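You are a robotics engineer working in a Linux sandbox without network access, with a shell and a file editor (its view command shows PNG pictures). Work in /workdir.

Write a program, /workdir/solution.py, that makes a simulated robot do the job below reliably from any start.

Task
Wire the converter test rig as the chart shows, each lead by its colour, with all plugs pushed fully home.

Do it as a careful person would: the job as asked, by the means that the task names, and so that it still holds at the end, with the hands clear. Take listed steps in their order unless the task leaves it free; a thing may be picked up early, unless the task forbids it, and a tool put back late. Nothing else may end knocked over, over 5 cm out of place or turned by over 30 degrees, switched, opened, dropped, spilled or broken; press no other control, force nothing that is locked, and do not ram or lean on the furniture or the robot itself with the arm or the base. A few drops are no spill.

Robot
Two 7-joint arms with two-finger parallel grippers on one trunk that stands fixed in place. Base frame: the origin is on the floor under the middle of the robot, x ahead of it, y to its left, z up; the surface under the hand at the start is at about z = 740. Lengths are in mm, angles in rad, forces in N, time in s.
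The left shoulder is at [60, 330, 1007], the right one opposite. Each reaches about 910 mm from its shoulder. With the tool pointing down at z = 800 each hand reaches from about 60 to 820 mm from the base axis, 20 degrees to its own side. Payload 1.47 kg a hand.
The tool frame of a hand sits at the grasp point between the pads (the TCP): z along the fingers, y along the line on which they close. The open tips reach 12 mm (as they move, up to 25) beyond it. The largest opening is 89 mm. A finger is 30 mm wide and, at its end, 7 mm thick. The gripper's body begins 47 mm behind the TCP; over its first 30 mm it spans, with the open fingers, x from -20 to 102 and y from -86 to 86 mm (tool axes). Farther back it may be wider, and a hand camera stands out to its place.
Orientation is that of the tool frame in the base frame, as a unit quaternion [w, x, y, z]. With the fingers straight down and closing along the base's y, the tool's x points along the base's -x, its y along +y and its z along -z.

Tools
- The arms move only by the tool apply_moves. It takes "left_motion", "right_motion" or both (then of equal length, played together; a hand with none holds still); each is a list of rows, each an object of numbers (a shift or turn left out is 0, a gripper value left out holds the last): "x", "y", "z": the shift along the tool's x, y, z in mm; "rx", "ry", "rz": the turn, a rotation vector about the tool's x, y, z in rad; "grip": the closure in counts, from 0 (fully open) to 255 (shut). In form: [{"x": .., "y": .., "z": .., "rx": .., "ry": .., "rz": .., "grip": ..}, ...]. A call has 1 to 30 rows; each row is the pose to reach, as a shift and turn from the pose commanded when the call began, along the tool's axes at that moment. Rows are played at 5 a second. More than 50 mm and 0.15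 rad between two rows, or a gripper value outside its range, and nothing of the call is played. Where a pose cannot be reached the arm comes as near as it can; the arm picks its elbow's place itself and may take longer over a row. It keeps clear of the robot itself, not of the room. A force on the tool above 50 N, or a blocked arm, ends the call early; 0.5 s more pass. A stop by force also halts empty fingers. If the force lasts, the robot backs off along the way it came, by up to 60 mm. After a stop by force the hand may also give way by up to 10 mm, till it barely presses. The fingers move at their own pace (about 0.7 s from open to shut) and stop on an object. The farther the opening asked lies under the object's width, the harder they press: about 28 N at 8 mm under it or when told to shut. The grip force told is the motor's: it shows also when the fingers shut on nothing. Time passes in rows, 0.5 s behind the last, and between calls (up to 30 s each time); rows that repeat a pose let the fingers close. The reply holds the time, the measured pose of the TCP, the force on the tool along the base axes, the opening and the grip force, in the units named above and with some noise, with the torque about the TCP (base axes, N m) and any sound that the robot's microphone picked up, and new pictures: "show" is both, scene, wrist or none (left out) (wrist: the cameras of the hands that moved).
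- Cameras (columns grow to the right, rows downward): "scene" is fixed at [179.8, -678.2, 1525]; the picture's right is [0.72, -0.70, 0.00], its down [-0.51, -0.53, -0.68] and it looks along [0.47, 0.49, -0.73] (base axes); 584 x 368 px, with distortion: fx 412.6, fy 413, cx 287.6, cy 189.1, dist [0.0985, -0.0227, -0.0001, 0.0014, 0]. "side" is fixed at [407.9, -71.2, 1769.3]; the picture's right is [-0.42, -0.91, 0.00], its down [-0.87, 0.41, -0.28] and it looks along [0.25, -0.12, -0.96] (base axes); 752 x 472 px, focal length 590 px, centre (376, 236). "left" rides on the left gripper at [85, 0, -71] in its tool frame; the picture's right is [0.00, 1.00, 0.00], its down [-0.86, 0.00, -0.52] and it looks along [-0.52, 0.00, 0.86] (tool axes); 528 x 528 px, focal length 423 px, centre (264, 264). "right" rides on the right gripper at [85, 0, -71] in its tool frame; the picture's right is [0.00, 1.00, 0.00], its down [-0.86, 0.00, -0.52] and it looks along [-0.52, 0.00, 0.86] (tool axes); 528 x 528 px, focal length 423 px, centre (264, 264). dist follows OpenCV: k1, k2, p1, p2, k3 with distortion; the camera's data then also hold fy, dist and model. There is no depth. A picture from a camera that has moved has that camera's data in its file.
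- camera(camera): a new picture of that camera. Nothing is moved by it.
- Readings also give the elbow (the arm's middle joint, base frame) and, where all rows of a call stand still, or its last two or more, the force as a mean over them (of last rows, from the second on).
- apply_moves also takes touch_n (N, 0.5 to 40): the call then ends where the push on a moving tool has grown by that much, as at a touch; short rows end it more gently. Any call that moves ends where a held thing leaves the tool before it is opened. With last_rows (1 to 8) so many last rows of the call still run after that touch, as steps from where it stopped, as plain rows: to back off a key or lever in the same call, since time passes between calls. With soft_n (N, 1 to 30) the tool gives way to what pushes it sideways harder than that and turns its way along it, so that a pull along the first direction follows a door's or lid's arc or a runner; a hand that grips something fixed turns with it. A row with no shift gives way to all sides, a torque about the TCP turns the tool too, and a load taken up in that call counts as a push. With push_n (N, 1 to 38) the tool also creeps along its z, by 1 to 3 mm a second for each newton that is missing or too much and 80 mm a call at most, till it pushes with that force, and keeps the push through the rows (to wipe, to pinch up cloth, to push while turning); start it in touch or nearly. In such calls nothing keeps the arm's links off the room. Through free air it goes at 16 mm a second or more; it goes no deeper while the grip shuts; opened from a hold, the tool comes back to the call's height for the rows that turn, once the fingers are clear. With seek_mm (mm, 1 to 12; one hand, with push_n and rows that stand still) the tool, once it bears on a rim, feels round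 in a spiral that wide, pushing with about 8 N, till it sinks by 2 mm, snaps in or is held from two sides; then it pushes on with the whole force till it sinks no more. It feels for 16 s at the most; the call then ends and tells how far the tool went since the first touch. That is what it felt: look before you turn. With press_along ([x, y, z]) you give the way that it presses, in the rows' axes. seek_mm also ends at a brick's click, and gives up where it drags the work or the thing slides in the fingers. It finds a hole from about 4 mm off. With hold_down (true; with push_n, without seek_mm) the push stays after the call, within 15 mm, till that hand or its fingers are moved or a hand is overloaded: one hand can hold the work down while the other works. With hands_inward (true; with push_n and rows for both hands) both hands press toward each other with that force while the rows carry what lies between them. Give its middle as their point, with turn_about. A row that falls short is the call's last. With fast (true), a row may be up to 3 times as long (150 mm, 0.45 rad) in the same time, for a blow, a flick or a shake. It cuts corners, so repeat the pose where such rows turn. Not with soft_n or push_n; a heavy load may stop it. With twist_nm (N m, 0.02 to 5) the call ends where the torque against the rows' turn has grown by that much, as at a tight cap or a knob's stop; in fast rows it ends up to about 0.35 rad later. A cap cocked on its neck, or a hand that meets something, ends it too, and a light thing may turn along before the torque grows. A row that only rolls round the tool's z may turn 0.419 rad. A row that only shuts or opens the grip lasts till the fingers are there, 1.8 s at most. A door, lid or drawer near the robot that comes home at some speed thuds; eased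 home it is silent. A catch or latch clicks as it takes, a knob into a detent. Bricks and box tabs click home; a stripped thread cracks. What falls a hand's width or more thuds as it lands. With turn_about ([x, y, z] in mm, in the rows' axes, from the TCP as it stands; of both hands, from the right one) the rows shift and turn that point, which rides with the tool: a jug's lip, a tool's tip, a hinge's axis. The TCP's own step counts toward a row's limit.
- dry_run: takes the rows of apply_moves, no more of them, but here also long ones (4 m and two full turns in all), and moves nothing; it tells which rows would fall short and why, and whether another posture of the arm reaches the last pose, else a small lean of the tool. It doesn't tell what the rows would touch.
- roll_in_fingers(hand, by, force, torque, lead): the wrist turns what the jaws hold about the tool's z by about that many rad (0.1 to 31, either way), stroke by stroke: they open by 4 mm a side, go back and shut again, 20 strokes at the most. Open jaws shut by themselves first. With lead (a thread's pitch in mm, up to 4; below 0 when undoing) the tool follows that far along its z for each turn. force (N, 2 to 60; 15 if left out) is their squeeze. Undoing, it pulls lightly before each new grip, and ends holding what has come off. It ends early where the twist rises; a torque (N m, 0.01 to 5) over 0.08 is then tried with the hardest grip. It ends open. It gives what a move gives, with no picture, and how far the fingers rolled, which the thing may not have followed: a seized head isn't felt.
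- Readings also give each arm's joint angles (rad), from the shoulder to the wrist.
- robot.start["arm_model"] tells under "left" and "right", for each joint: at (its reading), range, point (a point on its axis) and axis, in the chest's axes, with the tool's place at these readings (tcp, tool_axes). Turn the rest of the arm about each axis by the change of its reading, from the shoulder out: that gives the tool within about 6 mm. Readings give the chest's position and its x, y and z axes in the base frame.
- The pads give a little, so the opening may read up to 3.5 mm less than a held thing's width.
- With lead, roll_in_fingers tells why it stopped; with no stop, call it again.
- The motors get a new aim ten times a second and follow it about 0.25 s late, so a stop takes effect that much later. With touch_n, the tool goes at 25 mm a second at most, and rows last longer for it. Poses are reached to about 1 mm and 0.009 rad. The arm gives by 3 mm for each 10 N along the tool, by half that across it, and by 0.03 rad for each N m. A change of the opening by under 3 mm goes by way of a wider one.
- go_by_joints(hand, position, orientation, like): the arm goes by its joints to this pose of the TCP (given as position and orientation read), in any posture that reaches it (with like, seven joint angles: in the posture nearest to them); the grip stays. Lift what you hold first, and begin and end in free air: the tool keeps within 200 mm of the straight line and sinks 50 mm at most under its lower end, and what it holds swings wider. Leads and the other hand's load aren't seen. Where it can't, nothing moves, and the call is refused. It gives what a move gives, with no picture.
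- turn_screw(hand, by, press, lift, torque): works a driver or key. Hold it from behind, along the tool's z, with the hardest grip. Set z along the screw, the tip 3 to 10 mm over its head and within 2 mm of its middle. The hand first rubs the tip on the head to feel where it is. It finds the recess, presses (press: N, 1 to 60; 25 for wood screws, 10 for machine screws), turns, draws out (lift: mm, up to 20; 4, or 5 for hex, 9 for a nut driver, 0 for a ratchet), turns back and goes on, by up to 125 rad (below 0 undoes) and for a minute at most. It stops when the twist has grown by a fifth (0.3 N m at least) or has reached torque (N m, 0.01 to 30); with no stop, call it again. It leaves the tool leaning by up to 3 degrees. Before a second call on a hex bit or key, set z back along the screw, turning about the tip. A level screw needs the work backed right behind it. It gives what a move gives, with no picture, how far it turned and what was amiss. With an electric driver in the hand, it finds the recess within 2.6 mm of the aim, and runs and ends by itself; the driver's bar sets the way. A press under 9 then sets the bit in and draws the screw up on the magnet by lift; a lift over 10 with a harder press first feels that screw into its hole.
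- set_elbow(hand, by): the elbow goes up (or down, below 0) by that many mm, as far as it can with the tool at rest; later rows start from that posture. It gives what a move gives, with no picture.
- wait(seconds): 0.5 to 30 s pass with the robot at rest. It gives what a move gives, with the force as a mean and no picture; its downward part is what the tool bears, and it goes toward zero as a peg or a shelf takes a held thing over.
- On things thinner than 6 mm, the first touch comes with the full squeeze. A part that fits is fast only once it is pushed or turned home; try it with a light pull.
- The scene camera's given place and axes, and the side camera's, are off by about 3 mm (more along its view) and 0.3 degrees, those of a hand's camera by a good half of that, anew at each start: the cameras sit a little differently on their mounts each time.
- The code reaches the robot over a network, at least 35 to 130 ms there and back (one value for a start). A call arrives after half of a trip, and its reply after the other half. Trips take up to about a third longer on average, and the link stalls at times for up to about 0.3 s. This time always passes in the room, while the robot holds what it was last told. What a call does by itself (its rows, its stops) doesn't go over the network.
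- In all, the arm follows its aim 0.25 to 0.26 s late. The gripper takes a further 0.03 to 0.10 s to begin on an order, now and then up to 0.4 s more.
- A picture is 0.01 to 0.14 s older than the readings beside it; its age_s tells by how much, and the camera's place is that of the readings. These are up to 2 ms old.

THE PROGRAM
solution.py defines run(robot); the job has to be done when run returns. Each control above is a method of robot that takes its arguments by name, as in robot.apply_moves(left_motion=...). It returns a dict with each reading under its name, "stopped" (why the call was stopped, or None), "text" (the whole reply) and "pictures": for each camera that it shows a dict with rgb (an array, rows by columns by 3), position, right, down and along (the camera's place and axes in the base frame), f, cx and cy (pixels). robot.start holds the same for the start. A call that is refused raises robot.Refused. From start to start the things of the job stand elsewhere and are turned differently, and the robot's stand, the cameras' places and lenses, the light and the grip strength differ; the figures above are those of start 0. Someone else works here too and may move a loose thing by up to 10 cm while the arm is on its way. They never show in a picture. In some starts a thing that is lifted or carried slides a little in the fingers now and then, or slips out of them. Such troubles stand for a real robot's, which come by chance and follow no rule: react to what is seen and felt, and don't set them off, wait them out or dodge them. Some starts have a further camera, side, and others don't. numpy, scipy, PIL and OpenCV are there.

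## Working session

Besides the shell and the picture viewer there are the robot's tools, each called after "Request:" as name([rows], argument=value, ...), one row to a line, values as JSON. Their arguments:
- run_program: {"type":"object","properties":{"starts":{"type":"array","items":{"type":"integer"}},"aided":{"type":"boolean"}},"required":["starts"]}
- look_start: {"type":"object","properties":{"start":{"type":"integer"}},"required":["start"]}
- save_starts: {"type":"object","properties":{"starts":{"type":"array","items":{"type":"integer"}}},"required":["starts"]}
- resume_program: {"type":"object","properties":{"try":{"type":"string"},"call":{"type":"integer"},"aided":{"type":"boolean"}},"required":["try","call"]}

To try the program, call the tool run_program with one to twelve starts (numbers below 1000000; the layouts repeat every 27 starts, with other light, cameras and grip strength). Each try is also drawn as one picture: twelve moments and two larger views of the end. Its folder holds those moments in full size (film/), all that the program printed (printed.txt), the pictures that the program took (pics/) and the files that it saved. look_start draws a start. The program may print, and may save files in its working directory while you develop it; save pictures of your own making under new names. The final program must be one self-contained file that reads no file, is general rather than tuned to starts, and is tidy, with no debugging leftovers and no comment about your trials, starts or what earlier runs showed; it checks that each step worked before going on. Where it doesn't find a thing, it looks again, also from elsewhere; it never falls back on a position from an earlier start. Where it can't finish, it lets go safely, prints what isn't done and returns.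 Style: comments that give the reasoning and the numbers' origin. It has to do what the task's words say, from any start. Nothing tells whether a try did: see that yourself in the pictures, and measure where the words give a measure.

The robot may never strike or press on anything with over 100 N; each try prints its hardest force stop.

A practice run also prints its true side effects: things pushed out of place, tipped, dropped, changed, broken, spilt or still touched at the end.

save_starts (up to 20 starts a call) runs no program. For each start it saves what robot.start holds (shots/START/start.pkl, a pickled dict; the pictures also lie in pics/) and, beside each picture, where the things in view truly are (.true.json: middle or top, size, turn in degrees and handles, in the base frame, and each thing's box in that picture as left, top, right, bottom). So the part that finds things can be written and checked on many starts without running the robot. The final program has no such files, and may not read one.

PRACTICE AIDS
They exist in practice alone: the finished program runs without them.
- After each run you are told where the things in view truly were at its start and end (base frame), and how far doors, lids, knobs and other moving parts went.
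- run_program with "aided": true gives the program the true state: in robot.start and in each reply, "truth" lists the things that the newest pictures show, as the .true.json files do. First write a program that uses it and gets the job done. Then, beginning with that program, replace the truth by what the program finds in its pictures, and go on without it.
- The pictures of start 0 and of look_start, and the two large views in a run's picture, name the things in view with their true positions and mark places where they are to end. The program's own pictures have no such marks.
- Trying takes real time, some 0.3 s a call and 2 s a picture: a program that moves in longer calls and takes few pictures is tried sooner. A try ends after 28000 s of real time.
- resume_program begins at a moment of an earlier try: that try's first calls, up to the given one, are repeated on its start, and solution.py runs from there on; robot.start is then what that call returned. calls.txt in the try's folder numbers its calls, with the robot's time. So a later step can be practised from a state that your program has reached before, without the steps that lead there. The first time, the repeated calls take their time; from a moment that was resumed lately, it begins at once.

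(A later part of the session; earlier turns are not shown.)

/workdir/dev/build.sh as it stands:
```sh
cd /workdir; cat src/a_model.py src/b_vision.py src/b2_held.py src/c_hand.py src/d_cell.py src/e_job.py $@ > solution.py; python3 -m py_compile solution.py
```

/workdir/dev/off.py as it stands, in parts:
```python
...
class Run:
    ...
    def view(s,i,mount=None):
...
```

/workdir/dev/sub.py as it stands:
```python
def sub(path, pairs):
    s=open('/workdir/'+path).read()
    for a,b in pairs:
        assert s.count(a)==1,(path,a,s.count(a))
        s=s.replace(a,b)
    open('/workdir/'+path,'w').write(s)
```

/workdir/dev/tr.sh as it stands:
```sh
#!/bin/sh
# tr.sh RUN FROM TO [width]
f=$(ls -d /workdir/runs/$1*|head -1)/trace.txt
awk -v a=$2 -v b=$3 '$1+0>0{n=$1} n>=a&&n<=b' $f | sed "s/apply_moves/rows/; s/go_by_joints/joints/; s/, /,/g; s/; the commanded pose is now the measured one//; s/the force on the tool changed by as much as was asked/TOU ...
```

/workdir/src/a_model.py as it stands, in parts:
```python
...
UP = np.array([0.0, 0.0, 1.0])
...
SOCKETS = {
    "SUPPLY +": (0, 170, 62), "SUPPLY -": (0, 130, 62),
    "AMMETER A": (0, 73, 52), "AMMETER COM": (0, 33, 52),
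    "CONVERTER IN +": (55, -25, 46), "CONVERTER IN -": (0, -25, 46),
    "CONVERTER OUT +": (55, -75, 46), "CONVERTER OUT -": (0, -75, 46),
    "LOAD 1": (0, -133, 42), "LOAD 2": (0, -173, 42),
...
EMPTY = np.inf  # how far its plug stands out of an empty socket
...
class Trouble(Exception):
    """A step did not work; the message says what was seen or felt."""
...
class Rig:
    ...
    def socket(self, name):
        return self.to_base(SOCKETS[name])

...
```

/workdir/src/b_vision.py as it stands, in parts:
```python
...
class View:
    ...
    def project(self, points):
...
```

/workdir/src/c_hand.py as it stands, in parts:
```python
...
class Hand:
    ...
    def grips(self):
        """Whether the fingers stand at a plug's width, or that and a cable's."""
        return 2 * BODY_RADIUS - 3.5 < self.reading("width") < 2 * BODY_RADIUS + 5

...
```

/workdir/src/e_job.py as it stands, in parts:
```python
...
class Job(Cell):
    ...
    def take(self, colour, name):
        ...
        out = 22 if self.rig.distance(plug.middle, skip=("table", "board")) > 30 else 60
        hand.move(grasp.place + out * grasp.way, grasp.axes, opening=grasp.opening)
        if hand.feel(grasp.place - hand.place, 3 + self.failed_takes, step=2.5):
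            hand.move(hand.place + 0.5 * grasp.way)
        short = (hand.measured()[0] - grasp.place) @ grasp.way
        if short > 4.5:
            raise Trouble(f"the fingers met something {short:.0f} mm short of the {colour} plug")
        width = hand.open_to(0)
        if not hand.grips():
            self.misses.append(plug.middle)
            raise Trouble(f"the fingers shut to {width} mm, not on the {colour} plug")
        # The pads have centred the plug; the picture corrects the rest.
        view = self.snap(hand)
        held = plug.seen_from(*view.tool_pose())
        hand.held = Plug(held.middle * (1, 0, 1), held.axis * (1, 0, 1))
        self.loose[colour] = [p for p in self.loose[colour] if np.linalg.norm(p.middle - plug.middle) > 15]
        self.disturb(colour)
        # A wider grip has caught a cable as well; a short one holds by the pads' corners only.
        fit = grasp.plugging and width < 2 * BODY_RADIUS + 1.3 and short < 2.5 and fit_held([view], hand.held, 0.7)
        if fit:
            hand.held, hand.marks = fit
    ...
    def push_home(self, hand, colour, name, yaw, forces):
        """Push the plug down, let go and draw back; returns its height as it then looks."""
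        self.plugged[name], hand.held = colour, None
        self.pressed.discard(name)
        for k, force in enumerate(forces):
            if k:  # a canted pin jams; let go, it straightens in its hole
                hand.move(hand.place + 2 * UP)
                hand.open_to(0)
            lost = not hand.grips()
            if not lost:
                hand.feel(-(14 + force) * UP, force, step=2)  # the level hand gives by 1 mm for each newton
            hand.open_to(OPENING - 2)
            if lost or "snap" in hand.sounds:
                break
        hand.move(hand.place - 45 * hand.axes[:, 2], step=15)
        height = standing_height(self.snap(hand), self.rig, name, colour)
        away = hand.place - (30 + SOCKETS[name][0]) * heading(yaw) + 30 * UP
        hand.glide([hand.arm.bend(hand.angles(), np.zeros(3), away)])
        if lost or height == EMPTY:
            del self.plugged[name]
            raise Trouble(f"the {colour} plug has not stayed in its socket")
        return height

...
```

```bash
cd /workdir && cat src/b_vision.py
```

```text
# ---------------------------------------------------------------------------
# Seeing
# ---------------------------------------------------------------------------
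class View:
    """One picture and its camera.  For a hand camera, opening is that of the
    fingers, and mount the correction of its place (3 mm, 3 rad; camera axes)."""

    def __init__(self, picture, camera, opening=None, mount=None):
        self.camera, self.opening = camera, opening
        self.rgb = np.asarray(picture["rgb"], np.float32)
        self.log = np.log(self.rgb + 20)  # equal steps in it are equal contrasts, in light or in shade
        self.focal = np.array([picture["f"], picture.get("fy", picture["f"])], float)
        self.centre = np.array([picture["cx"], picture["cy"]], float) - 0.5  # pixel middles
        self.dist = picture.get("dist")
        self.told_place = np.array(picture["position"], float)
        self.told_axes = np.array([picture["right"], picture["down"], picture["along"]], float)
        self.remount(np.zeros(6) if mount is None else mount)
        self.white = np.full(3, 135.0, np.float32)
        self.maps = {}

    def remount(self, mount):
        self.place = self.told_place + self.told_axes.T @ mount[:3]
        self.axes = turn(mount[3:]) @ self.told_axes

    def tool_pose(self):
        """Pose of the hand that carries this camera."""
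        axes = self.told_axes.T @ CAMERA_AXES
        return self.told_place - axes @ CAMERA_PLACE, axes

    def project(self, points):
        local = (np.asarray(points, float) - self.place) @ self.axes.T
        depth = local[..., 2:]
        xy = local[..., :2] / np.maximum(depth, 1.0)
        if self.dist is not None:
            k1, k2, p1, p2, k3 = self.dist
            x, y = np.clip(xy[..., 0], -1.2, 1.2), np.clip(xy[..., 1], -1.2, 1.2)
            r = x * x + y * y
            xy = np.stack([x * k + 2 * p1 * x * y + p2 * (r + 2 * x * x),
                           y * k + p1 * (r + 2 * y * y) + 2 * p2 * x * y], -1)
        return np.where(depth > 1.0, xy * self.focal + self.centre, -1e4)

    def ray(self, pixel):
        """Direction of a pixel; for the hand cameras, which do not distort."""
        return unit(np.append((np.asarray(pixel) - self.centre) / self.focal, 1.0) @ self.axes)

    def sample(self, image, points, outside=0.0):
        return sample_pixels(image, self.project(points), outside)

    def balance(self, rig, fallback):
        """Take white from the board; returns it for pictures that show no board."""
        x, y = np.meshgrid(np.arange(-195, 150, 8.0), np.arange(-385, 390, 8.0))
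        points = rig.to_base(np.stack([x, y, np.zeros_like(x)], -1).reshape(-1, 3))
        points = points[(rig.distance(points, skip=("table", "board")) > 15) & ~rig.hides(self.place, points)]
        points = points[self.sample(self.clear(), points) > 0.9]
        self.white = fallback
        if len(points) > 80:
            colours = self.sample(self.rgb, points)
            level = colours.sum(1)
            self.white = np.median(colours[level >= np.percentile(level, 35)], axis=0)
        self.maps = {"clear": self.clear()}
        return self.white

    def readable(self, colour, rig):
        """Like clear, but also 0 on the part of the rig that has this colour itself."""
        if colour not in CAMOUFLAGE:
            return self.clear()
        if (colour, "readable") not in self.maps:
            mask = self.clear().copy()
            pixels = self.project(rig.to_base(box_corners(*CAMOUFLAGE[colour])))
            if pixels.min() > -1e4:
                cv2.fillConvexPoly(mask, cv2.convexHull(np.round(pixels).astype(np.int32)), 0.0)
            self.maps[colour, "readable"] = np.maximum(mask, self.clear() * (self.likeness(colour) < 0.5))
        return self.maps[colour, "readable"]

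    def clear(self):
        """1 where the room shows, 0 where this hand's own fingers do."""
        if "clear" not in self.maps:
            mask = np.ones(self.rgb.shape[:2], np.float32)
            if self.opening is not None:
                place, axes = self.tool_pose()
                for box in finger_boxes(self.opening):
                    pixels = self.project(place + box_corners(*box) @ axes.T)
                    cv2.fillConvexPoly(mask, cv2.convexHull(np.round(pixels).astype(np.int32)), 0.0)
                mask = cv2.erode(mask, np.ones((7, 7), np.uint8))
            self.maps["clear"] = mask
        return self.maps["clear"]

    def likeness(self, colour):
        """How much each pixel looks like that plastic or like a brass pin, 0 to 1."""
        if colour not in self.maps:
            rgb = cv2.GaussianBlur(self.rgb, (0, 0), 0.6) / self.white
            level = np.maximum(rgb.max(2), 0.12)
            hue = rgb / level[..., None]
            if colour == "black":
                # Black plastic has 0.3 to 0.45 of the board's brightness.  The opening takes
                # out the highlight along the body, which is some 10 px wide from close by.
                dull = cv2.morphologyEx(level, cv2.MORPH_OPEN, cv2.getStructuringElement(cv2.MORPH_ELLIPSE, (11, 11)))
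                value = ramp(dull, 0.68, 0.42) * ramp(np.ptp(rgb, axis=2) / np.maximum(level, 0.3), 0.42, 0.25)
            elif colour == "brass":
                # The rig's wooden plinth has much the same hue, but is only half as bright.
                value = ramp(hue[..., 0] - hue[..., 2], 0.1, 0.45) * ramp(hue[..., 1], 0.45, 0.65) * ramp(level, 0.4, 0.75)
            else:
                # Mixed with grey, a hue moves along a line; far from the line it is another one.
                line = np.array(HUES[colour], np.float32) - 1
                share = (hue - 1) @ line / (line @ line)
                aside = np.linalg.norm(hue - 1 - share[..., None] * line, axis=2)
                value = ramp(share, 0.3, 0.8) * ramp(aside, 0.26, 0.14)
            self.maps[colour] = value.astype(np.float32)
        return self.maps[colour]


def sample_pixels(image, pixels, outside=0.0):
    """Bilinear samples of an image at an array of (column, row) of any shape."""
    flat = np.clip(pixels, -1e4, 1e4).astype(np.float32).reshape(-1, 2)
    count, width = len(flat), 4096  # remap takes no side over 32767
    grid = np.zeros((count // width + 1, min(width, count + 1), 2), np.float32)
    grid.reshape(-1, 2)[:count] = flat
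    values = cv2.remap(image, grid, None, cv2.INTER_LINEAR, borderValue=(outside,) * 3)
    return values.reshape((-1,) + image.shape[2:])[:count].reshape(pixels.shape[:-1] + image.shape[2:])


def pixel_grid(columns, rows, step):
    """Pairs on a grid that reaches so far to either side of zero."""
    return np.stack(np.meshgrid(np.arange(-columns, columns + step / 2, step),
                                np.arange(-rows, rows + step / 2, step)), -1).reshape(-1, 2)


def finger_boxes(opening):
    """Pads, their backing and the links of both fingers, as boxes in the tool frame."""
    half = opening / 2
    end = PAD_END - 13.0 * (opening / 89.0) ** 3  # the linkage draws the tips back as it opens
    boxes = [((-PAD_HALF, half, end - 39), (PAD_HALF, half + 7, end)),
             ((-9, half + 7, end - 39), (9, half + 13, end - 9)),
             ((-14, half + 1, -47), (14, half + 16, end - 39)),
             ((-8, half + 14, -47), (8, half + 30, end - 50)),
             ((-8, half + 28, -66), (8, 58 + 0.3 * opening, end - 60))]
    return boxes + [((a[0], -b[1], a[2]), (b[0], -a[1], b[2])) for a, b in boxes]


def find_rig_roughly(views):
    """Best match of the row of coloured modules in the pictures, as (score, Rig)."""
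    cell, reach = 4.0, 232.0
    x, y = np.meshgrid(np.arange(200, 1150, cell), np.arange(-900, 600, cell), indexing="ij")
    plane = np.stack([x, y, np.full_like(x, BOARD_HEIGHT + 50)], -1)  # about the modules' tops
    local = np.stack(np.meshgrid(*[np.arange(-reach, reach + 1, cell)] * 2, indexing="ij"), -1)
    # Warmth (log of red over blue) and brightness against the board's; a colour
    # cast only adds a constant to these, which the correlation ignores.
    looks = {"plinth": (0.3, -0.3), "supply": (0.15, 0.45), "ammeter": (1.35, 0.2),
             "converter": (-0.2, 0.25), "load": (0.0, 0.2), "resistor": (0.1, -0.25)}
    best = (0.0, None)
    for view in views:
        seen = view.sample(view.clear(), plane) > 0.9
        log = np.log(view.sample(cv2.GaussianBlur(view.rgb, (0, 0), 1.0), plane) + 8)
        picture = np.dstack([log[..., 0] - log[..., 2], log[..., 1]])
        if not seen.any():
            continue
        picture[~seen] = np.median(picture[seen], axis=0)

        def match(yaw):
            u = local @ turn(UP * np.radians(yaw))[:2, :2] + (36, 0)
            inside = ((np.abs(u[..., 0] - 36) < 100) & (np.abs(u[..., 1]) < 210)).astype(np.float32)
            template = np.zeros(u.shape, np.float32)
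            for name, look in looks.items():
                low, high = SOLIDS[name]
                template[((u > low[:2]) & (u < high[:2])).all(-1)] = look
            template[(np.abs(u - (58, 53)) < (21, 30)).all(-1)] = looks["supply"]  # the dial
            score = 0.0
            for k, weight in enumerate((0.7, 0.3)):
                t = (template[..., k] - template[..., k][inside > 0].mean()) * inside
                mean = cv2.filter2D(picture[..., k], -1, inside / inside.sum())
                spread = cv2.filter2D(picture[..., k] ** 2, -1, inside / inside.sum()) - mean ** 2
                score += weight * cv2.filter2D(picture[..., k], -1, t) / np.sqrt(
                    (np.maximum(spread, 0) + 0.01) * inside.sum() * (t * t).sum())
            i = np.unravel_index(score.argmax(), score.shape)
            middle = np.array([x[i], y[i], BOARD_HEIGHT])
            return float(score[i]), Rig(middle - 36 * heading(yaw), yaw)

        # The rig faces the robot, give or take a generous angle.
        rough = max((match(yaw) for yaw in range(-48, 49, 12)), key=lambda m: m[0])
        found = max((match(rough[1].yaw + d) for d in range(-6, 7, 2)), key=lambda m: m[0])
        best = max(best, found, key=lambda m: m[0])
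    return best


def ring_map(view, rig, name, reach):
    """Likeness to a socket's ring round its expected place, on a 0.5 mm grid."""
    span = np.arange(-reach - 12, reach + 12.1, 0.5)
    grid = np.stack([*np.meshgrid(span, span, indexing="ij"), np.zeros((len(span),) * 2)], -1)
    points = rig.to_base(grid + SOCKETS[name])
    green = np.log(view.sample(view.rgb, points)[..., 1] + 10)  # red and black are both dark in green
    r = np.hypot(*np.meshgrid(*[np.arange(-12, 12.1, 0.5)] * 2))
    dark = (r < 2.3) | ((r > RING_INNER) & (r < RING_OUTER))
    score = cv2.matchTemplate(green, cv2.GaussianBlur(1 - dark.astype(np.float32), (0, 0), 1.0), cv2.TM_CCOEFF_NORMED)
    return score * (view.sample(view.clear(), points[24:-24, 24:-24]) > 0.9)


def align_rings(view, rig, reach=30):
    """Shift and turn a rough rig until its rings match the picture: (rings matched, Rig)."""
    maps = {name: cv2.dilate(ring_map(view, rig, name, reach + 25), np.ones((5, 5))) for name in SOCKETS}
    size, best = 4 * reach + 1, (-1.0, 0, rig)
    for yaw in np.arange(-7, 7.1, 0.5):
        layers = []
        for name, place in SOCKETS.items():
            i, j = np.round(50 + 2 * (turn(UP * np.radians(yaw)) @ place - place)[:2]).astype(int)
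            layers.append(maps[name][i:i + size, j:j + size])
        total = np.sum(np.maximum(np.array(layers) - 0.3, 0), axis=0)
        i, j = np.unravel_index(total.argmax(), total.shape)
        if total[i, j] > best[0]:
            best = (total[i, j], sum(layer[i, j] > 0.55 for layer in layers),
                    Rig(rig.to_base([i / 2 - reach, j / 2 - reach, 0]), rig.yaw + yaw))
    return best[1:]


def find_ring(view, rig, name, reach=4):
    """Middle of a socket's ring on its panel, or None.  Each spoke measures the
    ring's radius on its own, so a cable or finger across it does no harm."""
    score = ring_map(view, rig, name, reach)
    if score.max() < 0.2:
        return None
    i, j = np.unravel_index(score.argmax(), score.shape)
    middle = rig.to_base(np.add(SOCKETS[name], (i / 2 - reach, j / 2 - reach, 0)))
    spokes = heading(np.arange(0, 360, 7.5))
    offsets, band = np.arange(-1.5, 1.51, 0.05), (RING_INNER + RING_OUTER) / 2
    green = np.log(view.rgb[..., 1] + 10)

    def along(radius):
        return view.sample(green, middle + spokes[:, None] * (radius + offsets)[:, None])

    # A spoke's ring lies where the inner edge falls and the outer edge rises together.
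    fall = along(RING_INNER - 0.5) - along(RING_INNER + 0.5)
    rise = along(RING_OUTER + 0.5) - along(RING_OUTER - 0.5)
    contrast = np.sqrt(np.maximum(fall, 0) * np.maximum(rise, 0))
    weight = np.maximum(contrast - 0.7 * contrast.max(1, keepdims=True), 0) + 1e-9
    found = (weight * offsets).sum(1) / weight.sum(1)
    usable = (contrast.max(1) > 0.2) & (view.sample(view.clear(), middle + band * spokes) > 0.9)
    good, shift = usable, np.zeros(2)
    for limit in (0.8, 0.4, 0.3):
        if good.sum() < 24:  # half of the ring
            return None
        shift = np.linalg.lstsq(spokes[good, :2], found[good], rcond=None)[0]
        good = usable & (np.abs(spokes[:, :2] @ shift - found) < limit)
    return middle + np.append(shift, 0) if good.sum() >= 24 else None


def read_chart(view, rig):
    """Where the chart stands and the colour that it gives to each socket; the latter is
    None unless each colour comes up twice.  A socket is drawn as a 13 mm dot of its
    lead's colour, while lines and letters are much thinner."""
    scale = view.focal[0] / np.linalg.norm(rig.to_base(CHART_ORIGIN) - view.place)
    blobs = [cv2.GaussianBlur(view.likeness(c), (0, 0), 3 * scale) - cv2.GaussianBlur(view.likeness(c), (0, 0), 10 * scale)
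             for c in COLOURS]
    plan = np.array([x * heading(0, CHART_SLOPE) + (0, y, 0) for x, y, _ in SOCKETS.values()])
    shifts = np.pad(pixel_grid(90, 300, 3), ((0, 0), (0, 1)))
    trials = np.concatenate([rig.to_base(plan @ turn(UP * np.radians(yaw)) + shifts[:, None] + CHART_ORIGIN)
                             for yaw in range(-15, 16, 3)])
    dots = trials[view.sample(np.max(blobs, axis=0), trials).sum(1).argmax()]
    strengths = np.array([view.sample(blob, dots) for blob in blobs])
    chart = {name: COLOURS[column.argmax()] for name, column in zip(SOCKETS, strengths.T) if column.max() > 0.25}
    return dots.mean(0), chart if sorted(chart.values()) == sorted(COLOURS * 2) else None


# Probes of a plug as (map, wanted, [(along, aside), ...]): coloured body and
# tail with nothing of that colour beside them, a brass pin that ends, a cable.
PROBES = (
    ("colour", 1, [(s, t) for s in (-15.5, -10, -4, 2, 8.5) for t in (-4, 0, 4)]),
    ("colour", 0, [(s, 8.5) for s in (-15, -9, -3, 3, 9)]),
    ("colour", 0, [(s, -8.5) for s in (-15, -9, -3, 3, 9)]),
    ("colour", 0, [(s, t) for s in (14.5, 18, 22) for t in (-4.5, 4.5)]),
    ("brass", 1, [(s, 0) for s in (15, 17.5, 20, 22.5, 25)]),
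    ("either", 0, [(s, 0) for s in (30.5, 32, 34, 36)]),
    ("colour", 1, [(s, 0) for s in (-20, -23, -26, -29, -32)]),
    ("colour", 0, [(s, t) for s in (-22, -26) for t in (-5.5, 5.5)]),
)
PROBE_WEIGHTS = np.array([3.0, 1.0, 1.0, 1.0, 1.0, 0.7, 0.7, 0.7])
PROBE_POINTS = np.array([p for _, _, group in PROBES for p in group], float)
PROBE_ENDS = np.cumsum([0] + [len(group) for _, _, group in PROBES])


def plug_scores(views, colour, rig, middles, axes):
    """How well each of many poses fits the pictures, 0 to 1: a weighted geometric
    mean of the probe groups, so that one that fails outright spoils the fit."""
    total = np.zeros(len(middles))
    for view in views:
        aside = unit(np.cross(axes, middles - view.place))
        pixels = view.project(middles[:, None] + PROBE_POINTS[:, :1] * axes[:, None]
                              + PROBE_POINTS[:, 1:] * aside[:, None])
        values = {"colour": sample_pixels(view.likeness(colour), pixels),
                  "brass": sample_pixels(view.likeness("brass"), pixels)}
        values["either"] = np.maximum(values["colour"], values["brass"])
        clear = sample_pixels(view.readable(colour, rig), pixels)
        for k, (kind, wanted, _) in enumerate(PROBES):
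            part = slice(PROBE_ENDS[k], PROBE_ENDS[k + 1])
            # Close beside a plug its shadow is as dark as black plastic.
            agree = values[kind][:, part] if wanted else 1 - values[kind][:, part] * (0.5 if colour == "black" else 1.0)
            agree = agree * clear[:, part] + 0.4 * (1 - clear[:, part])  # unseen counts as doubtful
            total += PROBE_WEIGHTS[k] * np.log(0.1 + 0.9 * agree.mean(1))
    return np.exp(total / (PROBE_WEIGHTS.sum() * len(views)))


def thick_spots(view, material, rig, least):
    """Middles of the patches of a material with a radius over `least` px, as (pixel, radius)."""
    mask = ((view.likeness(material) > 0.5) & (view.readable(material, rig) > 0.5)).astype(np.uint8)
    depth = cv2.distanceTransform(mask, cv2.DIST_L2, 5)
    ridge = (depth > least) & (depth >= 0.8 * cv2.dilate(depth, np.ones((25, 25), np.uint8)))
    count, labels, _, middles = cv2.connectedComponentsWithStats(ridge.astype(np.uint8))
    return [(middles[k], depth[labels == k].max()) for k in range(1, count)]


def climb(views, colour, rig, plug, flat):
    """Local search for the best pose near a guess.  flat keeps it lying on the board or table."""
    random = np.random.default_rng(0)
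    if flat:
        plug = laid_flat(plug, views, rig)
    for spread in (3.0, 2.0, 1.2, 0.7, 0.4):
        free = np.array([1, 1, not flat])
        middles = plug.middle + random.normal(0, spread, (400, 3)) * free
        axes = unit(plug.axis + random.normal(0, spread * 0.05, (400, 3)) * free)
        middles[0], axes[0] = plug.middle, plug.axis
        scores = plug_scores(views, colour, rig, middles, axes)
        best = np.argsort(scores)[-8:]
        plug = Plug(middles[best].mean(0), axes[best].mean(0), scores.max())
    return plug


def laid_flat(plug, views, rig):
    """The pose flat on the board or table that looks most like a given one."""
    eye = np.mean([view.place for view in views], axis=0)
    level = rig.floor(plug.middle) + BODY_RADIUS
    middle, ahead = (eye + (p - eye) * (level - eye[2]) / (p[2] - eye[2]) for p in (plug.middle, plug.at(10)))
    return Plug(middle, ahead - middle, plug.score)


def find_plugs(views, colour, rig):
    """Loose plugs of a colour, best first.  One picture finds only those that lie
    flat on the board; two or more find them at any height and slope."""
    flat = len(views) == 1
    heights = np.array([BODY_RADIUS] if flat else np.r_[-2:30:4, 30:110:5], float)
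    directions = np.concatenate([heading(np.arange(0, 360, 15.0), rise)
                                 for rise in ((0,) if flat else (-80, -60, -40, -20, 0, 20, 45))])
    # The search starts from whatever is as thick as a body or as a pin.
    seeds = ((colour, 3.0, BODY_RADIUS, (SHOULDER + BODY_END) / 2), ("brass", 1.5, PIN_RADIUS, (SHOULDER + PIN_TIP) / 2))
    guesses = []
    for view, (material, least, thickness, along) in itertools.product(views, seeds):
        for pixel, radius in thick_spots(view, material, rig, least):
            ray = view.ray(pixel)
            if ray[2] > -0.2:
                continue
            ranges = (rig.origin[2] + heights - view.place[2]) / ray[2]
            points = view.place + ranges[:, None] * ray
            size = radius * ranges * (ray @ view.axes[2]) / view.focal[0] / thickness
            keep = (size > 0.6) & (size < 1.8) & (rig.distance(points) > 1) & ~rig.hides(view.place, points)
            keep &= box_distance(rig.to_rig(points), *SOLIDS["board"]) < 130
            for other in views:
                keep &= other.sample(other.likeness(material), points) > 0.3
            axes = np.tile(directions, (keep.sum(), 1))
            middles = np.repeat(points[keep], len(directions), 0) - along * axes
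            likely = view.sample(view.likeness(colour), middles) > 0.3
            if likely.any():
                axes, middles = axes[likely], middles[likely]
                scores = plug_scores(views, colour, rig, middles, axes)
                guesses += [Plug(middles[k], axes[k], scores[k]) for k in np.argsort(scores)[-2:]]
    guesses = sorted((g for g in guesses if g.score > 0.35), key=lambda g: -g.score)[:16]
    lying = [climb(views, colour, rig, g, True) for g in guesses]
    raised = [] if flat else [climb(views, colour, rig, g, False) for g in guesses]
    for plug in raised:
        plug.score -= 0.03  # the score hardly tells depth; where both fit, the plug lies flat
    return distinct([p for p in lying + raised if p.score > 0.75], views[0])


def distinct(plugs, view):
    """The best of each group of plugs that overlap in a picture."""
    kept = []
    for plug in sorted(plugs, key=lambda p: -p.score):
        sights = unit(plug.spine()[3:7] - view.place)[:, None]
        if all(np.linalg.norm(np.cross(p.spine() - view.place, sights), axis=2).min() > BODY_RADIUS for p in kept):
            kept.append(plug)
    return kept


def outline(view, plug):
    """Points on a plug's silhouette as (along, aside, across, is pin): aside is
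    square to the line of sight, across is square to that and to the axis."""
    points = []
    for side in (-1, 1):
        points += [(s, side * BODY_RADIUS, 0, 0) for s in np.linspace(BODY_END + 2, SHOULDER - 2, 9)]
        points += [(s, side * np.interp(s, (TAIL_END, BODY_END), TAIL_RADII[::-1]), 0, 0) for s in (-23, -25)]
        points += [(s, side * PIN_RADIUS, 0, 1) for s in (17, 19, 21, 23, 25)]
        facing = np.sign(plug.axis @ (plug.middle - view.place))
        for aside in (3.2, 3.8, 4.4, 5.0):
            points.append((SHOULDER, side * aside, -facing * np.sqrt(BODY_RADIUS ** 2 - aside ** 2), 0))
        for aside in (4.8, 5.3):
            points.append((BODY_END, side * aside, facing * np.sqrt(BODY_RADIUS ** 2 - aside ** 2), 0))
    return np.array(points, float)


def outline_pixels(view, plug, points):
    sight = unit(plug.middle - view.place)
    aside = unit(np.cross(plug.axis, sight))
    across = np.cross(aside, plug.axis)  # leads away from the camera
    return view.project(plug.middle + points[:, :3] @ np.array([plug.axis, aside, across]))


def refine_plug(views, colour, rig, plug):
    """Fit the silhouette to the edges in two or more pictures, to a fraction of a mm."""
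    for reach in (2.0, 1.2, 0.7):
        edges = []
        for view in views:
            points = outline(view, plug)
            pixels = outline_pixels(view, plug, points)
            rim = points[:, 2] != 0
            # Outward is sideways along the flanks and along the axis at the rims.
            nudge = np.where(rim[:, None], np.outer(np.sign(points[:, 0]), (1, 0, 0, 0)),
                             np.outer(np.sign(points[:, 1]), (0, 1, 0, 0)))
            normals = unit(outline_pixels(view, plug, points + nudge) - pixels)
            scale = view.focal[0] / ((plug.middle - view.place) @ view.axes[2])
            offsets = np.linspace(-reach, reach, 21) * scale
            lines = pixels[:, None] + offsets[:, None] * normals[:, None]
            step = normals[:, None] * max(1.0, 0.4 * scale)
            # An edge is a sharp change with the right material on its inner side.
            inside = np.where(points[:, 3:] > 0, *(sample_pixels(view.likeness(m), lines - 1.5 * step) for m in ("brass", colour)))
            change = sample_pixels(view.log, lines - step) - sample_pixels(view.log, lines + step)
            drop = np.linalg.norm(change, axis=2) * inside
            weight = np.maximum(drop - 0.6 * drop.max(1, keepdims=True), 0) + 1e-9
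            good = (drop.max(1) > 0.2) & (sample_pixels(view.clear(), pixels) > 0.9)
            found = pixels + normals * ((weight * offsets).sum(1) / weight.sum(1))[:, None]
            edges.append((view, points[good], found[good], normals[good]))
        start = plug

        def posed(x):
            return Plug(start.middle + x[:3], start.axis + x[3:6] / 20, start.score)

        def misfit(x):
            # x[6] lets the whole outline swell, which blur and shadow make it do.
            errors = [((outline_pixels(view, posed(x), points) - found) * normals).sum(1) + x[6]
                      for view, points, found, normals in edges]
            return np.concatenate(errors + [0.15 * x])

        plug = posed(least_squares(misfit, np.zeros(7), loss="soft_l1", f_scale=0.5).x)
    # The fit is good to 2 degrees of slope and 1.5 mm of depth; within that, the plug rests.
    slope = abs(plug.axis[2])
    gap = plug.middle[2] - rig.floor(plug.middle) - BODY_RADIUS - slope * np.where(plug.axis[2] < 0, SHOULDER, -BODY_END)
    if gap < 1.2 and slope < 0.07:
        return laid_flat(plug, views, rig)
    sight = unit(plug.middle - np.mean([view.place for view in views], axis=0))
    return Plug(plug.middle - sight * gap / sight[2], plug.axis, plug.score) if gap < 1.2 else plug
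```

```bash
cd /workdir/dev && cat sub.py off.py t19.py trace.py stress.py; ls; ls /workdir | head -80 | tr '\n' ' '
```

```text
def sub(path, pairs):
    s=open('/workdir/'+path).read()
    for a,b in pairs:
        assert s.count(a)==1,(path,a,s.count(a))
        s=s.replace(a,b)
    open('/workdir/'+path,'w').write(s)
import sys,glob,json,pickle,os,re,numpy as np,cv2
sys.path.insert(0,'/workdir'); sys.path.insert(0,'/workdir/dev')
from solution import *
from mont import mont
np.set_printoptions(precision=2,suppress=True,linewidth=200,legacy='1.25')
class Run:
    def __init__(s,name):
        s.dir=sorted(glob.glob(f'/workdir/runs/{name}*'))[0]
        s.start,s.log=pickle.load(open(s.dir+'/trace.pkl','rb'))
        num=lambda f:int(os.path.basename(f).split('_')[0]); files=sorted((f for f in glob.glob(s.dir+'/pics/*.png') if num(f)),key=num)
        s.pics={}; s.state={}; last=s.start; k=0; prev=None
        for n,name,kw,r in s.log:
            if name=='camera':
                s.pics[num(files[k])]=(files[k],kw['camera'],last,prev,n); k+=1
            elif name=='state': s.state[max(s.pics)]=r
            elif 'left_position' in r: last=r; prev=name
    def view(s,i,mount=None):
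        f,cam,rd,prev,n=s.pics[i]
        j=json.load(open(f[:-4]+'.json')); j['rgb']=cv2.imread(f)[:,:,::-1]
        v=View(j,cam,rd.get(cam+'_width'),mount); v.reading=rd; v.prev=prev; v.age=j.get('age_s'); v.n=n
        st=s.state.get(i)
        if st and mount is None:
            v.remount(st['mount']); v.rig=st['rig'] and Rig(*st['rig']); v.plugged=st['plugged']; v.held=st['held'] and Plug(*st['held']); v.marks=st['marks']
            if v.rig: v.balance(v.rig,st['white'])
        return v
# crops of held-plug pictures: t19.py RUN call call ...
from off import *
R=Run(sys.argv[1]); ims=[]
for c in sys.argv[2:]:
    i=[i for i in R.pics if R.pics[i][4]==int(c)][0]
    v=R.view(i); im=v.rgb.astype(np.uint8)[:,:,::-1][270:440,205:325]
    im=cv2.resize(np.ascontiguousarray(im),None,fx=2.2,fy=2.2,interpolation=cv2.INTER_CUBIC)
    cv2.putText(im,c,(4,18),0,0.6,(0,0,255),2); ims.append(im)
while len(ims)%4: ims.append(ims[0]*0)
cv2.imwrite('m1.png',np.vstack([np.hstack(ims[k:k+4]) for k in range(0,len(ims),4)]))

# ---- dev only ----
import pickle as _pk, time as _tm, traceback as _tb
class _Tr:
    def __init__(s, r):
        s._r=r; s.start=r.start; s.Refused=r.Refused; s.n=0; s.f=open('trace.txt','w'); s.log=[]
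    def __getattr__(s,name):
        fn=getattr(s._r,name)
        def call(**kw):
            s.n+=1
            try: r=fn(**kw)
            except s.Refused as e:
                s.f.write(f"{s.n} {name} REFUSED {e}\n"); s.f.flush(); raise
            line=f"{s.n} {name}"
            if name=='camera':
                line+=' '+kw['camera']
            elif name=='dry_run':
                line+=' '+r['text'][:200].replace('\n',' ')
            else:
                sides=[x for x in('left','right') if x+'_motion' in kw or kw.get('hand')==x]
                for x in sides:
                    line+=f" {x[0].upper()} n={len(kw.get(x+'_motion',[]))} t={r['time_s']} p={np.round(r[x+'_position']).astype(int).tolist()} q={np.round(r[x+'_joint angles'],2).tolist()} e={int(r[x+'_elbow'][2])} w={r[x+'_width']} F={r[x+'_ft_force']}"
                known=('position','orientation','ft_force','ft_torque','width','grip_force','joint angles','elbow')
                ex={k:v for k,v in r.items() if k not in('text','pictures','time_s','chest position','chest axes','truth','stops so far') and k.split('_',1)[-1] not in known and v is not None and 'joints allow' not in k and not k.startswith('stopped in') and not k.endswith('mean force')}
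                if ex: line+=' '+str(ex)[:330]
            s.f.write(line+'\n'); s.f.flush()
            s.log.append((s.n,name,kw,{k:v for k,v in r.items() if k!='pictures'}))
            return r
        return call
_run=run
def run(robot):
    np.set_printoptions(precision=1, suppress=True, linewidth=200, legacy="1.25")
    t=_Tr(robot)
    import builtins
    _p=builtins.print
    def pr(*a,**k):
        _p(*a,**k); _p('   #',*a,file=t.f); t.f.flush()
    globals()['print']=pr
    def note(*a): _p('   >',*a,file=t.f); t.f.flush()
    J=[None]
    def fmt(x):
        job=J[0]
        if isinstance(x,Plug):
            if abs(x.middle[2])<100: return f"held{x.middle.round(1)} lean{np.degrees(np.arcsin(x.axis[2])):.1f}/{x.axis[1]:.2f}"
            return f"P{job.rig.to_rig(x.middle).round(1)} y{wrap(bearing(x.axis)-job.rig.yaw):.0f} r{np.degrees(np.arcsin(x.axis[2])):.0f} s{x.score:.2f}"
        if isinstance(x,Grasp): return f"G({x.hand.side[0]} c{x.cost:.1f} lean{np.degrees(np.arcsin(x.held.axis[2])):.0f}{'F' if x.held.axis[0]>0 else ''} o{x.opening:.0f} {'plug' if x.plugging else 'MOVE'})"
        if isinstance(x,np.ndarray): return str(x.round(1).tolist())
        if isinstance(x,(list,tuple)): return '['+', '.join(fmt(v) for v in x)+']'
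        if isinstance(x,dict): return '{'+', '.join(f'{k}:{fmt(v)}' for k,v in x.items())+'}'
        if isinstance(x,float): return f'{x:.1f}'
        return str(x)
    def wrapm(cls,name,extra=None):
        f=getattr(cls,name)
        def g(self,*a,**k):
            J[0]=self; t0=_tm.time(); r=f(self,*a,**k); note(name,fmt(r),extra(self,*a) if extra else '',f'({_tm.time()-t0:.0f}s)'); return r
        setattr(cls,name,g)
    for n in('hoist','search','plan','study','take','carry','has_slipped','find_hole','heights','check'): wrapm(Job,n)
    wrapm(Job,'push_home',lambda j,h,*a:[x for x in h.sounds if x!='None'])
    wrapm(Job,'calibrate',lambda j,h:f"{j.rig.origin.round(2).tolist()} {j.rig.yaw:.2f} {(j.mounts[h.side]*[1,1,1,1e3,1e3,1e3]).round(1).tolist()}")
    def wrapf(name):
        f=globals()[name]
        def g(*a,**k):
            r=f(*a,**k); note(name,fmt(r)); return r
        globals()[name]=g
    wrapf('fit_held')
    _snap=Job.snap
    def snap(self,hand):
        v=_snap(self,hand)
        t.log.append((t.n,'state',{},dict(rig=None if not self.rig else (self.rig.origin,self.rig.yaw),mount=self.mounts[hand.side],white=v.white,plugged=dict(self.plugged),held=hand.held and (hand.held.middle,hand.held.axis),marks=hand.marks)))
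        return v
    Job.snap=snap
    _feel=Hand.feel
    def feel(self,shift,force,step=1.5):
        r=_feel(self,shift,force,step); job=self.job
        if self.held or force>10:
            h=self.held or getattr(self,'_h',None) or held_plug(15,5.3); self._h=h
            tip=job.rig.to_rig(h.moved(*self.measured()).at(PIN_TIP)); n=min(SOCKETS,key=lambda n:np.linalg.norm(tip-SOCKETS[n]))
            note('feel',force,r,n,fmt(tip-SOCKETS[n]),job.readings.get('heard') or '')
        return r
    Hand.feel=feel
    try: _run(t)
    except Exception: _p(_tb.format_exc()[-1200:])
    finally: _pk.dump(({k:v for k,v in robot.start.items() if k!='pictures'},t.log),open('trace.pkl','wb'))
# ---- dev: practise recovery by opening the fingers over the rig ----
_carry=Job.carry
def _dropping_carry(self,hand,name):
    if not hasattr(self,'_rnd'):
        self._rnd=np.random.default_rng(int(abs(self.rig.origin[1])*100)); self._done=set()
    yaw=_carry(self,hand,name)
    if name not in self._done:
        self._done.add(name)
        if self._rnd.random()<0.35:
            back=self._rnd.choice([0,0,25,50])
            if back: hand.move(hand.place-back*heading(yaw))
            hand.open_to(20); hand.open_to(20)
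            raise Trouble(f'PRACTICE RELEASE {back}')
    return yaw
Job.carry=_dropping_carry
_resume.py
body1.py
build.sh
chartonly.py
col.py
e1.py
e2.py
e3.py
e4.py
hoist.py
kin.py
lib0.py
lib1.py
m1.png
m2.png
mkresume.py
mont.py
notes.sh
off.py
ortho.py
ortho2.py
ph.py
pics.py
reach.py
show.py
src_v1
stress.py
sub.py
sum.py
t1.py
t10.py
t11.py
t12.pkl
t12.py
t13.py
t14.py
t15.py
t16.py
t17.py
t18.py
t19.py
t2.py
t20.py
t3.py
t4.py
t5.py
t6.py
t7.py
t8.py
t9.py
tr.sh
trace.py
tri.py
truth.py
__pycache__ dev pics runs shots solution.py src start0 
```

```bash
cd /workdir/dev && python3 - <<'E'
from sub import sub
sub('src/e_job.py',[
("""        if lost or height == EMPTY:
            del self.plugged[name]
""","""        if height == EMPTY or lost and height is None:
            del self.plugged[name]
"""),
("""        if not hand.grips():
            del self.plugged[name]
            raise Trouble(f"no plug stands in {name}")
""","""        if not hand.grips():
            if height is None:  # neither seen nor felt
                del self.plugged[name]
            raise Trouble(f"the fingers find no plug in {name}")
""")])
E
cd .. && sh dev/build.sh dev/trace.py && ls runs | tr '\n' ' ' && cd dev && cat > t21.py <<'E'
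# crops round a socket: t21.py RUN:call:SOCKET ...
from off import *
ims=[]
for a in sys.argv[1:]:
    run,c,name=a.split(':')
    R=Run(run); i=[i for i in R.pics if R.pics[i][4]==int(c)][0]
    v=R.view(i); name=[n for n in SOCKETS if n.replace(' ','').endswith(name)][0]
    p=v.project(v.rig.socket(name)+12*UP).astype(int)
    im=cv2.copyMakeBorder(v.rgb.astype(np.uint8)[:,:,::-1],100,100,100,100,0)[p[1]+100-70:p[1]+100+70,p[0]+100-60:p[0]+100+60]
    im=cv2.resize(np.ascontiguousarray(im),None,fx=2.6,fy=2.6,interpolation=cv2.INTER_CUBIC)
    cv2.putText(im,a,(4,18),0,0.5,(0,0,255),1); ims.append(im)
while len(ims)%4: ims.append(ims[0]*0)
cv2.imwrite('m1.png',np.vstack([np.hstack(ims[k:k+4]) for k in range(0,len(ims),4)]))
E
grep -n "camera\|push_home\|carry\|#" ../runs/016_start22/trace.txt | awk -F: '$1>480 && $1<580' | cut -c1-150 | tail -24
```

```text
003_start0 004_start0 005_start0 006_start0 007_start0 008_start0 009_start0 010_start0 010_start17 011_start0 011_start17 012_start1 012_start11 012_start14 012_start2 012_start26 012_start3 012_start4 012_start5 012_start6 012_start9 013_start10 013_start11 013_start14 013_start38 013_start7 013_start8 014_start10 014_start12 014_start13 014_start15 014_start16 014_start18 014_start7 014_start8 015_start16 015_start19 016_start20 016_start21 016_start22 016_start23 017_start22 494:351 camera right
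497:   > carry 11.2  (1s)
498:353 camera right
509:359 camera right
511:   > push_home -1.5 ['snap'] (12s)
512:   # The blue plug is in LOAD 2.
516:364 camera right
518:366 camera right
520:368 camera right
522:370 camera right
524:372 camera right
526:374 camera right
528:376 camera right
530:378 camera right
535:381 camera right
537:383 camera right
544:388 camera right
553:   > carry 1.2  (14s)
554:395 camera right
570:405 camera right
572:   > push_home 0.5 ['snap'] (18s)
573:   # The blue plug is in CONVERTER OUT -.
576:409 camera right
578:411 camera right
```

```bash
cd /workdir/dev && sh tr.sh 015_start16 1012 1027 | cut -c1-130; sh tr.sh 015_start19 840 866 | cut -c1-130 | grep "camera\|>\|#"
```

```text
1012 rows R n=3 t=1559.4 p=[662,-226,837] q=[0.27,0.86,0.0,2.21,0.24,-1.25,-0.0] e=1157 w=12.0 F=[0.2,-0.4,-0.6]
1013 rows R n=16 t=1562.9 p=[663,-226,823] q=[0.27,0.91,-0.0,2.18,0.24,-1.28,0.0] e=1145 w=12.0 F=[1.0,-1.1,-0.3] {'stopped': "sto
   > feel 6.0 True CONVERTER OUT - [0.7,-1.4,-11.2] 
   > find_hole True  (8s)
1014 rows R n=17 t=1565.7 p=[664,-225,818] q=[0.28,0.96,-0.0,2.15,0.24,-1.32,0.0] e=1136 w=12.0 F=[-2.3,-0.6,1.1] {'stopped': "sto
   > feel 20.0 True CONVERTER OUT - [3.2,-0.9,-14.8] 
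1015 rows R n=2 t=1567.0 p=[665,-224,818] q=[0.28,0.96,-0.0,2.14,0.24,-1.32,0.0] e=1135 w=23.9 F=[-0.2,1.1,1.3]
1016 rows R n=1 t=1567.9 p=[666,-225,820] q=[0.28,0.95,-0.0,2.15,0.24,-1.32,0.0] e=1136 w=23.9 F=[-0.3,1.9,-0.3]
1017 rows R n=2 t=1569.1 p=[665,-225,821] q=[0.28,0.95,-0.0,2.15,0.24,-1.32,0.0] e=1136 w=12.0 F=[0.3,-0.1,1.4]
1018 rows R n=19 t=1571.8 p=[667,-225,819] q=[0.28,0.99,-0.01,2.11,0.24,-1.37,0.01] e=1123 w=12.0 F=[-1.3,0.0,1.3] {'stopped': "st
   > feel 24.0 True CONVERTER OUT - [7.1,-1.1,-13.2] 
1019 rows R n=2 t=1573.1 p=[667,-225,818] q=[0.28,1.0,-0.01,2.11,0.24,-1.37,0.01] e=1123 w=24.2 F=[0.0,1.2,-0.1]
1020 rows R n=1 t=1573.9 p=[668,-226,820] q=[0.28,0.99,-0.01,2.11,0.24,-1.36,0.01] e=1124 w=23.5 F=[0.6,1.3,0.2]
1021 rows R n=2 t=1575.1 p=[668,-225,821] q=[0.28,0.98,-0.01,2.12,0.24,-1.36,0.01] e=1124 w=11.9 F=[-1.3,1.2,2.8]
1022 rows R n=21 t=1577.8 p=[669,-225,820] q=[0.28,1.02,-0.01,2.08,0.24,-1.4,0.01] e=1119 w=11.9 F=[1.8,0.7,0.6] {'stopped': 'stop
   > feel 28.0 True CONVERTER OUT - [10.1,-0.9,-11.3] snap
1023 rows R n=2 t=1579.4 p=[669,-224,820] q=[0.28,1.02,-0.01,2.09,0.24,-1.4,0.01] e=1115 w=23.9 F=[-0.4,0.3,-0.2] {'the right fore
1024 rows R n=3 t=1580.8 p=[625,-226,825] q=[0.29,0.97,0.0,2.24,0.26,-1.5,0.03] e=1126 w=23.9 F=[0.4,0.8,-0.7] {'hardest press of 
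1025 camera right
1026 joints R n=0 t=1582.2 p=[595,-227,856] q=[0.3,0.79,0.03,2.43,0.3,-1.46,0.01] e=1176 w=23.9 F=[0.4,-1.0,-0.5] {'hardest press 
   > push_home 2.0 ['snap'] (31s)
   # The blue plug is in CONVERTER OUT -.
1027 joints R n=0 t=1583.5 p=[572,-288,918] q=[0.08,0.35,0.0,2.71,0.0,-1.13,-0.0] e=1264 w=23.9 F=[0.5,-0.5,0.3] {'hardest press o
   > carry 1.4  (10s)
842 camera right
   > fit_held [held[-6.8  0.1 27.6] lean19.0/-0.01,[[268.4,381.6],[269.8,322.1],[267.5,390.8]]]
   > has_slipped False  (0s)
   > feel 6.0 True CONVERTER OUT - [0.7,0.1,-11.1] 
   > find_hole True  (9s)
   > feel 20.0 True CONVERTER OUT - [2.3,0.2,-14.5] 
   > feel 24.0 True CONVERTER OUT - [6.9,0.3,-12.8] snap
852 camera right
   > push_home 3.0 ['snap'] (28s)
   > feel 24.0 True CONVERTER OUT - [8.4,0.7,-14.3] 
   > feel 28.0 True CONVERTER OUT - [10.4,0.5,-13.2] 
864 camera right
   > push_home 1.0 [] (21s)
   # The blue plug is in CONVERTER OUT -.
```

```bash
cd /workdir/dev && sh tr.sh 015_start16 1000 1012 | grep camera | cut -c1-60; python3 t21.py 016_start22:395:OUT- 016_start22:405:OUT- 015_start19:842:OUT- 015_start19:852:OUT- 015_start19:864:OUT- 015_start16:1025:OUT- 016_start22:353:LOAD2 016_start22:359:LOAD2
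```

```text
1000 camera right
1004 camera right
1011 camera right
```

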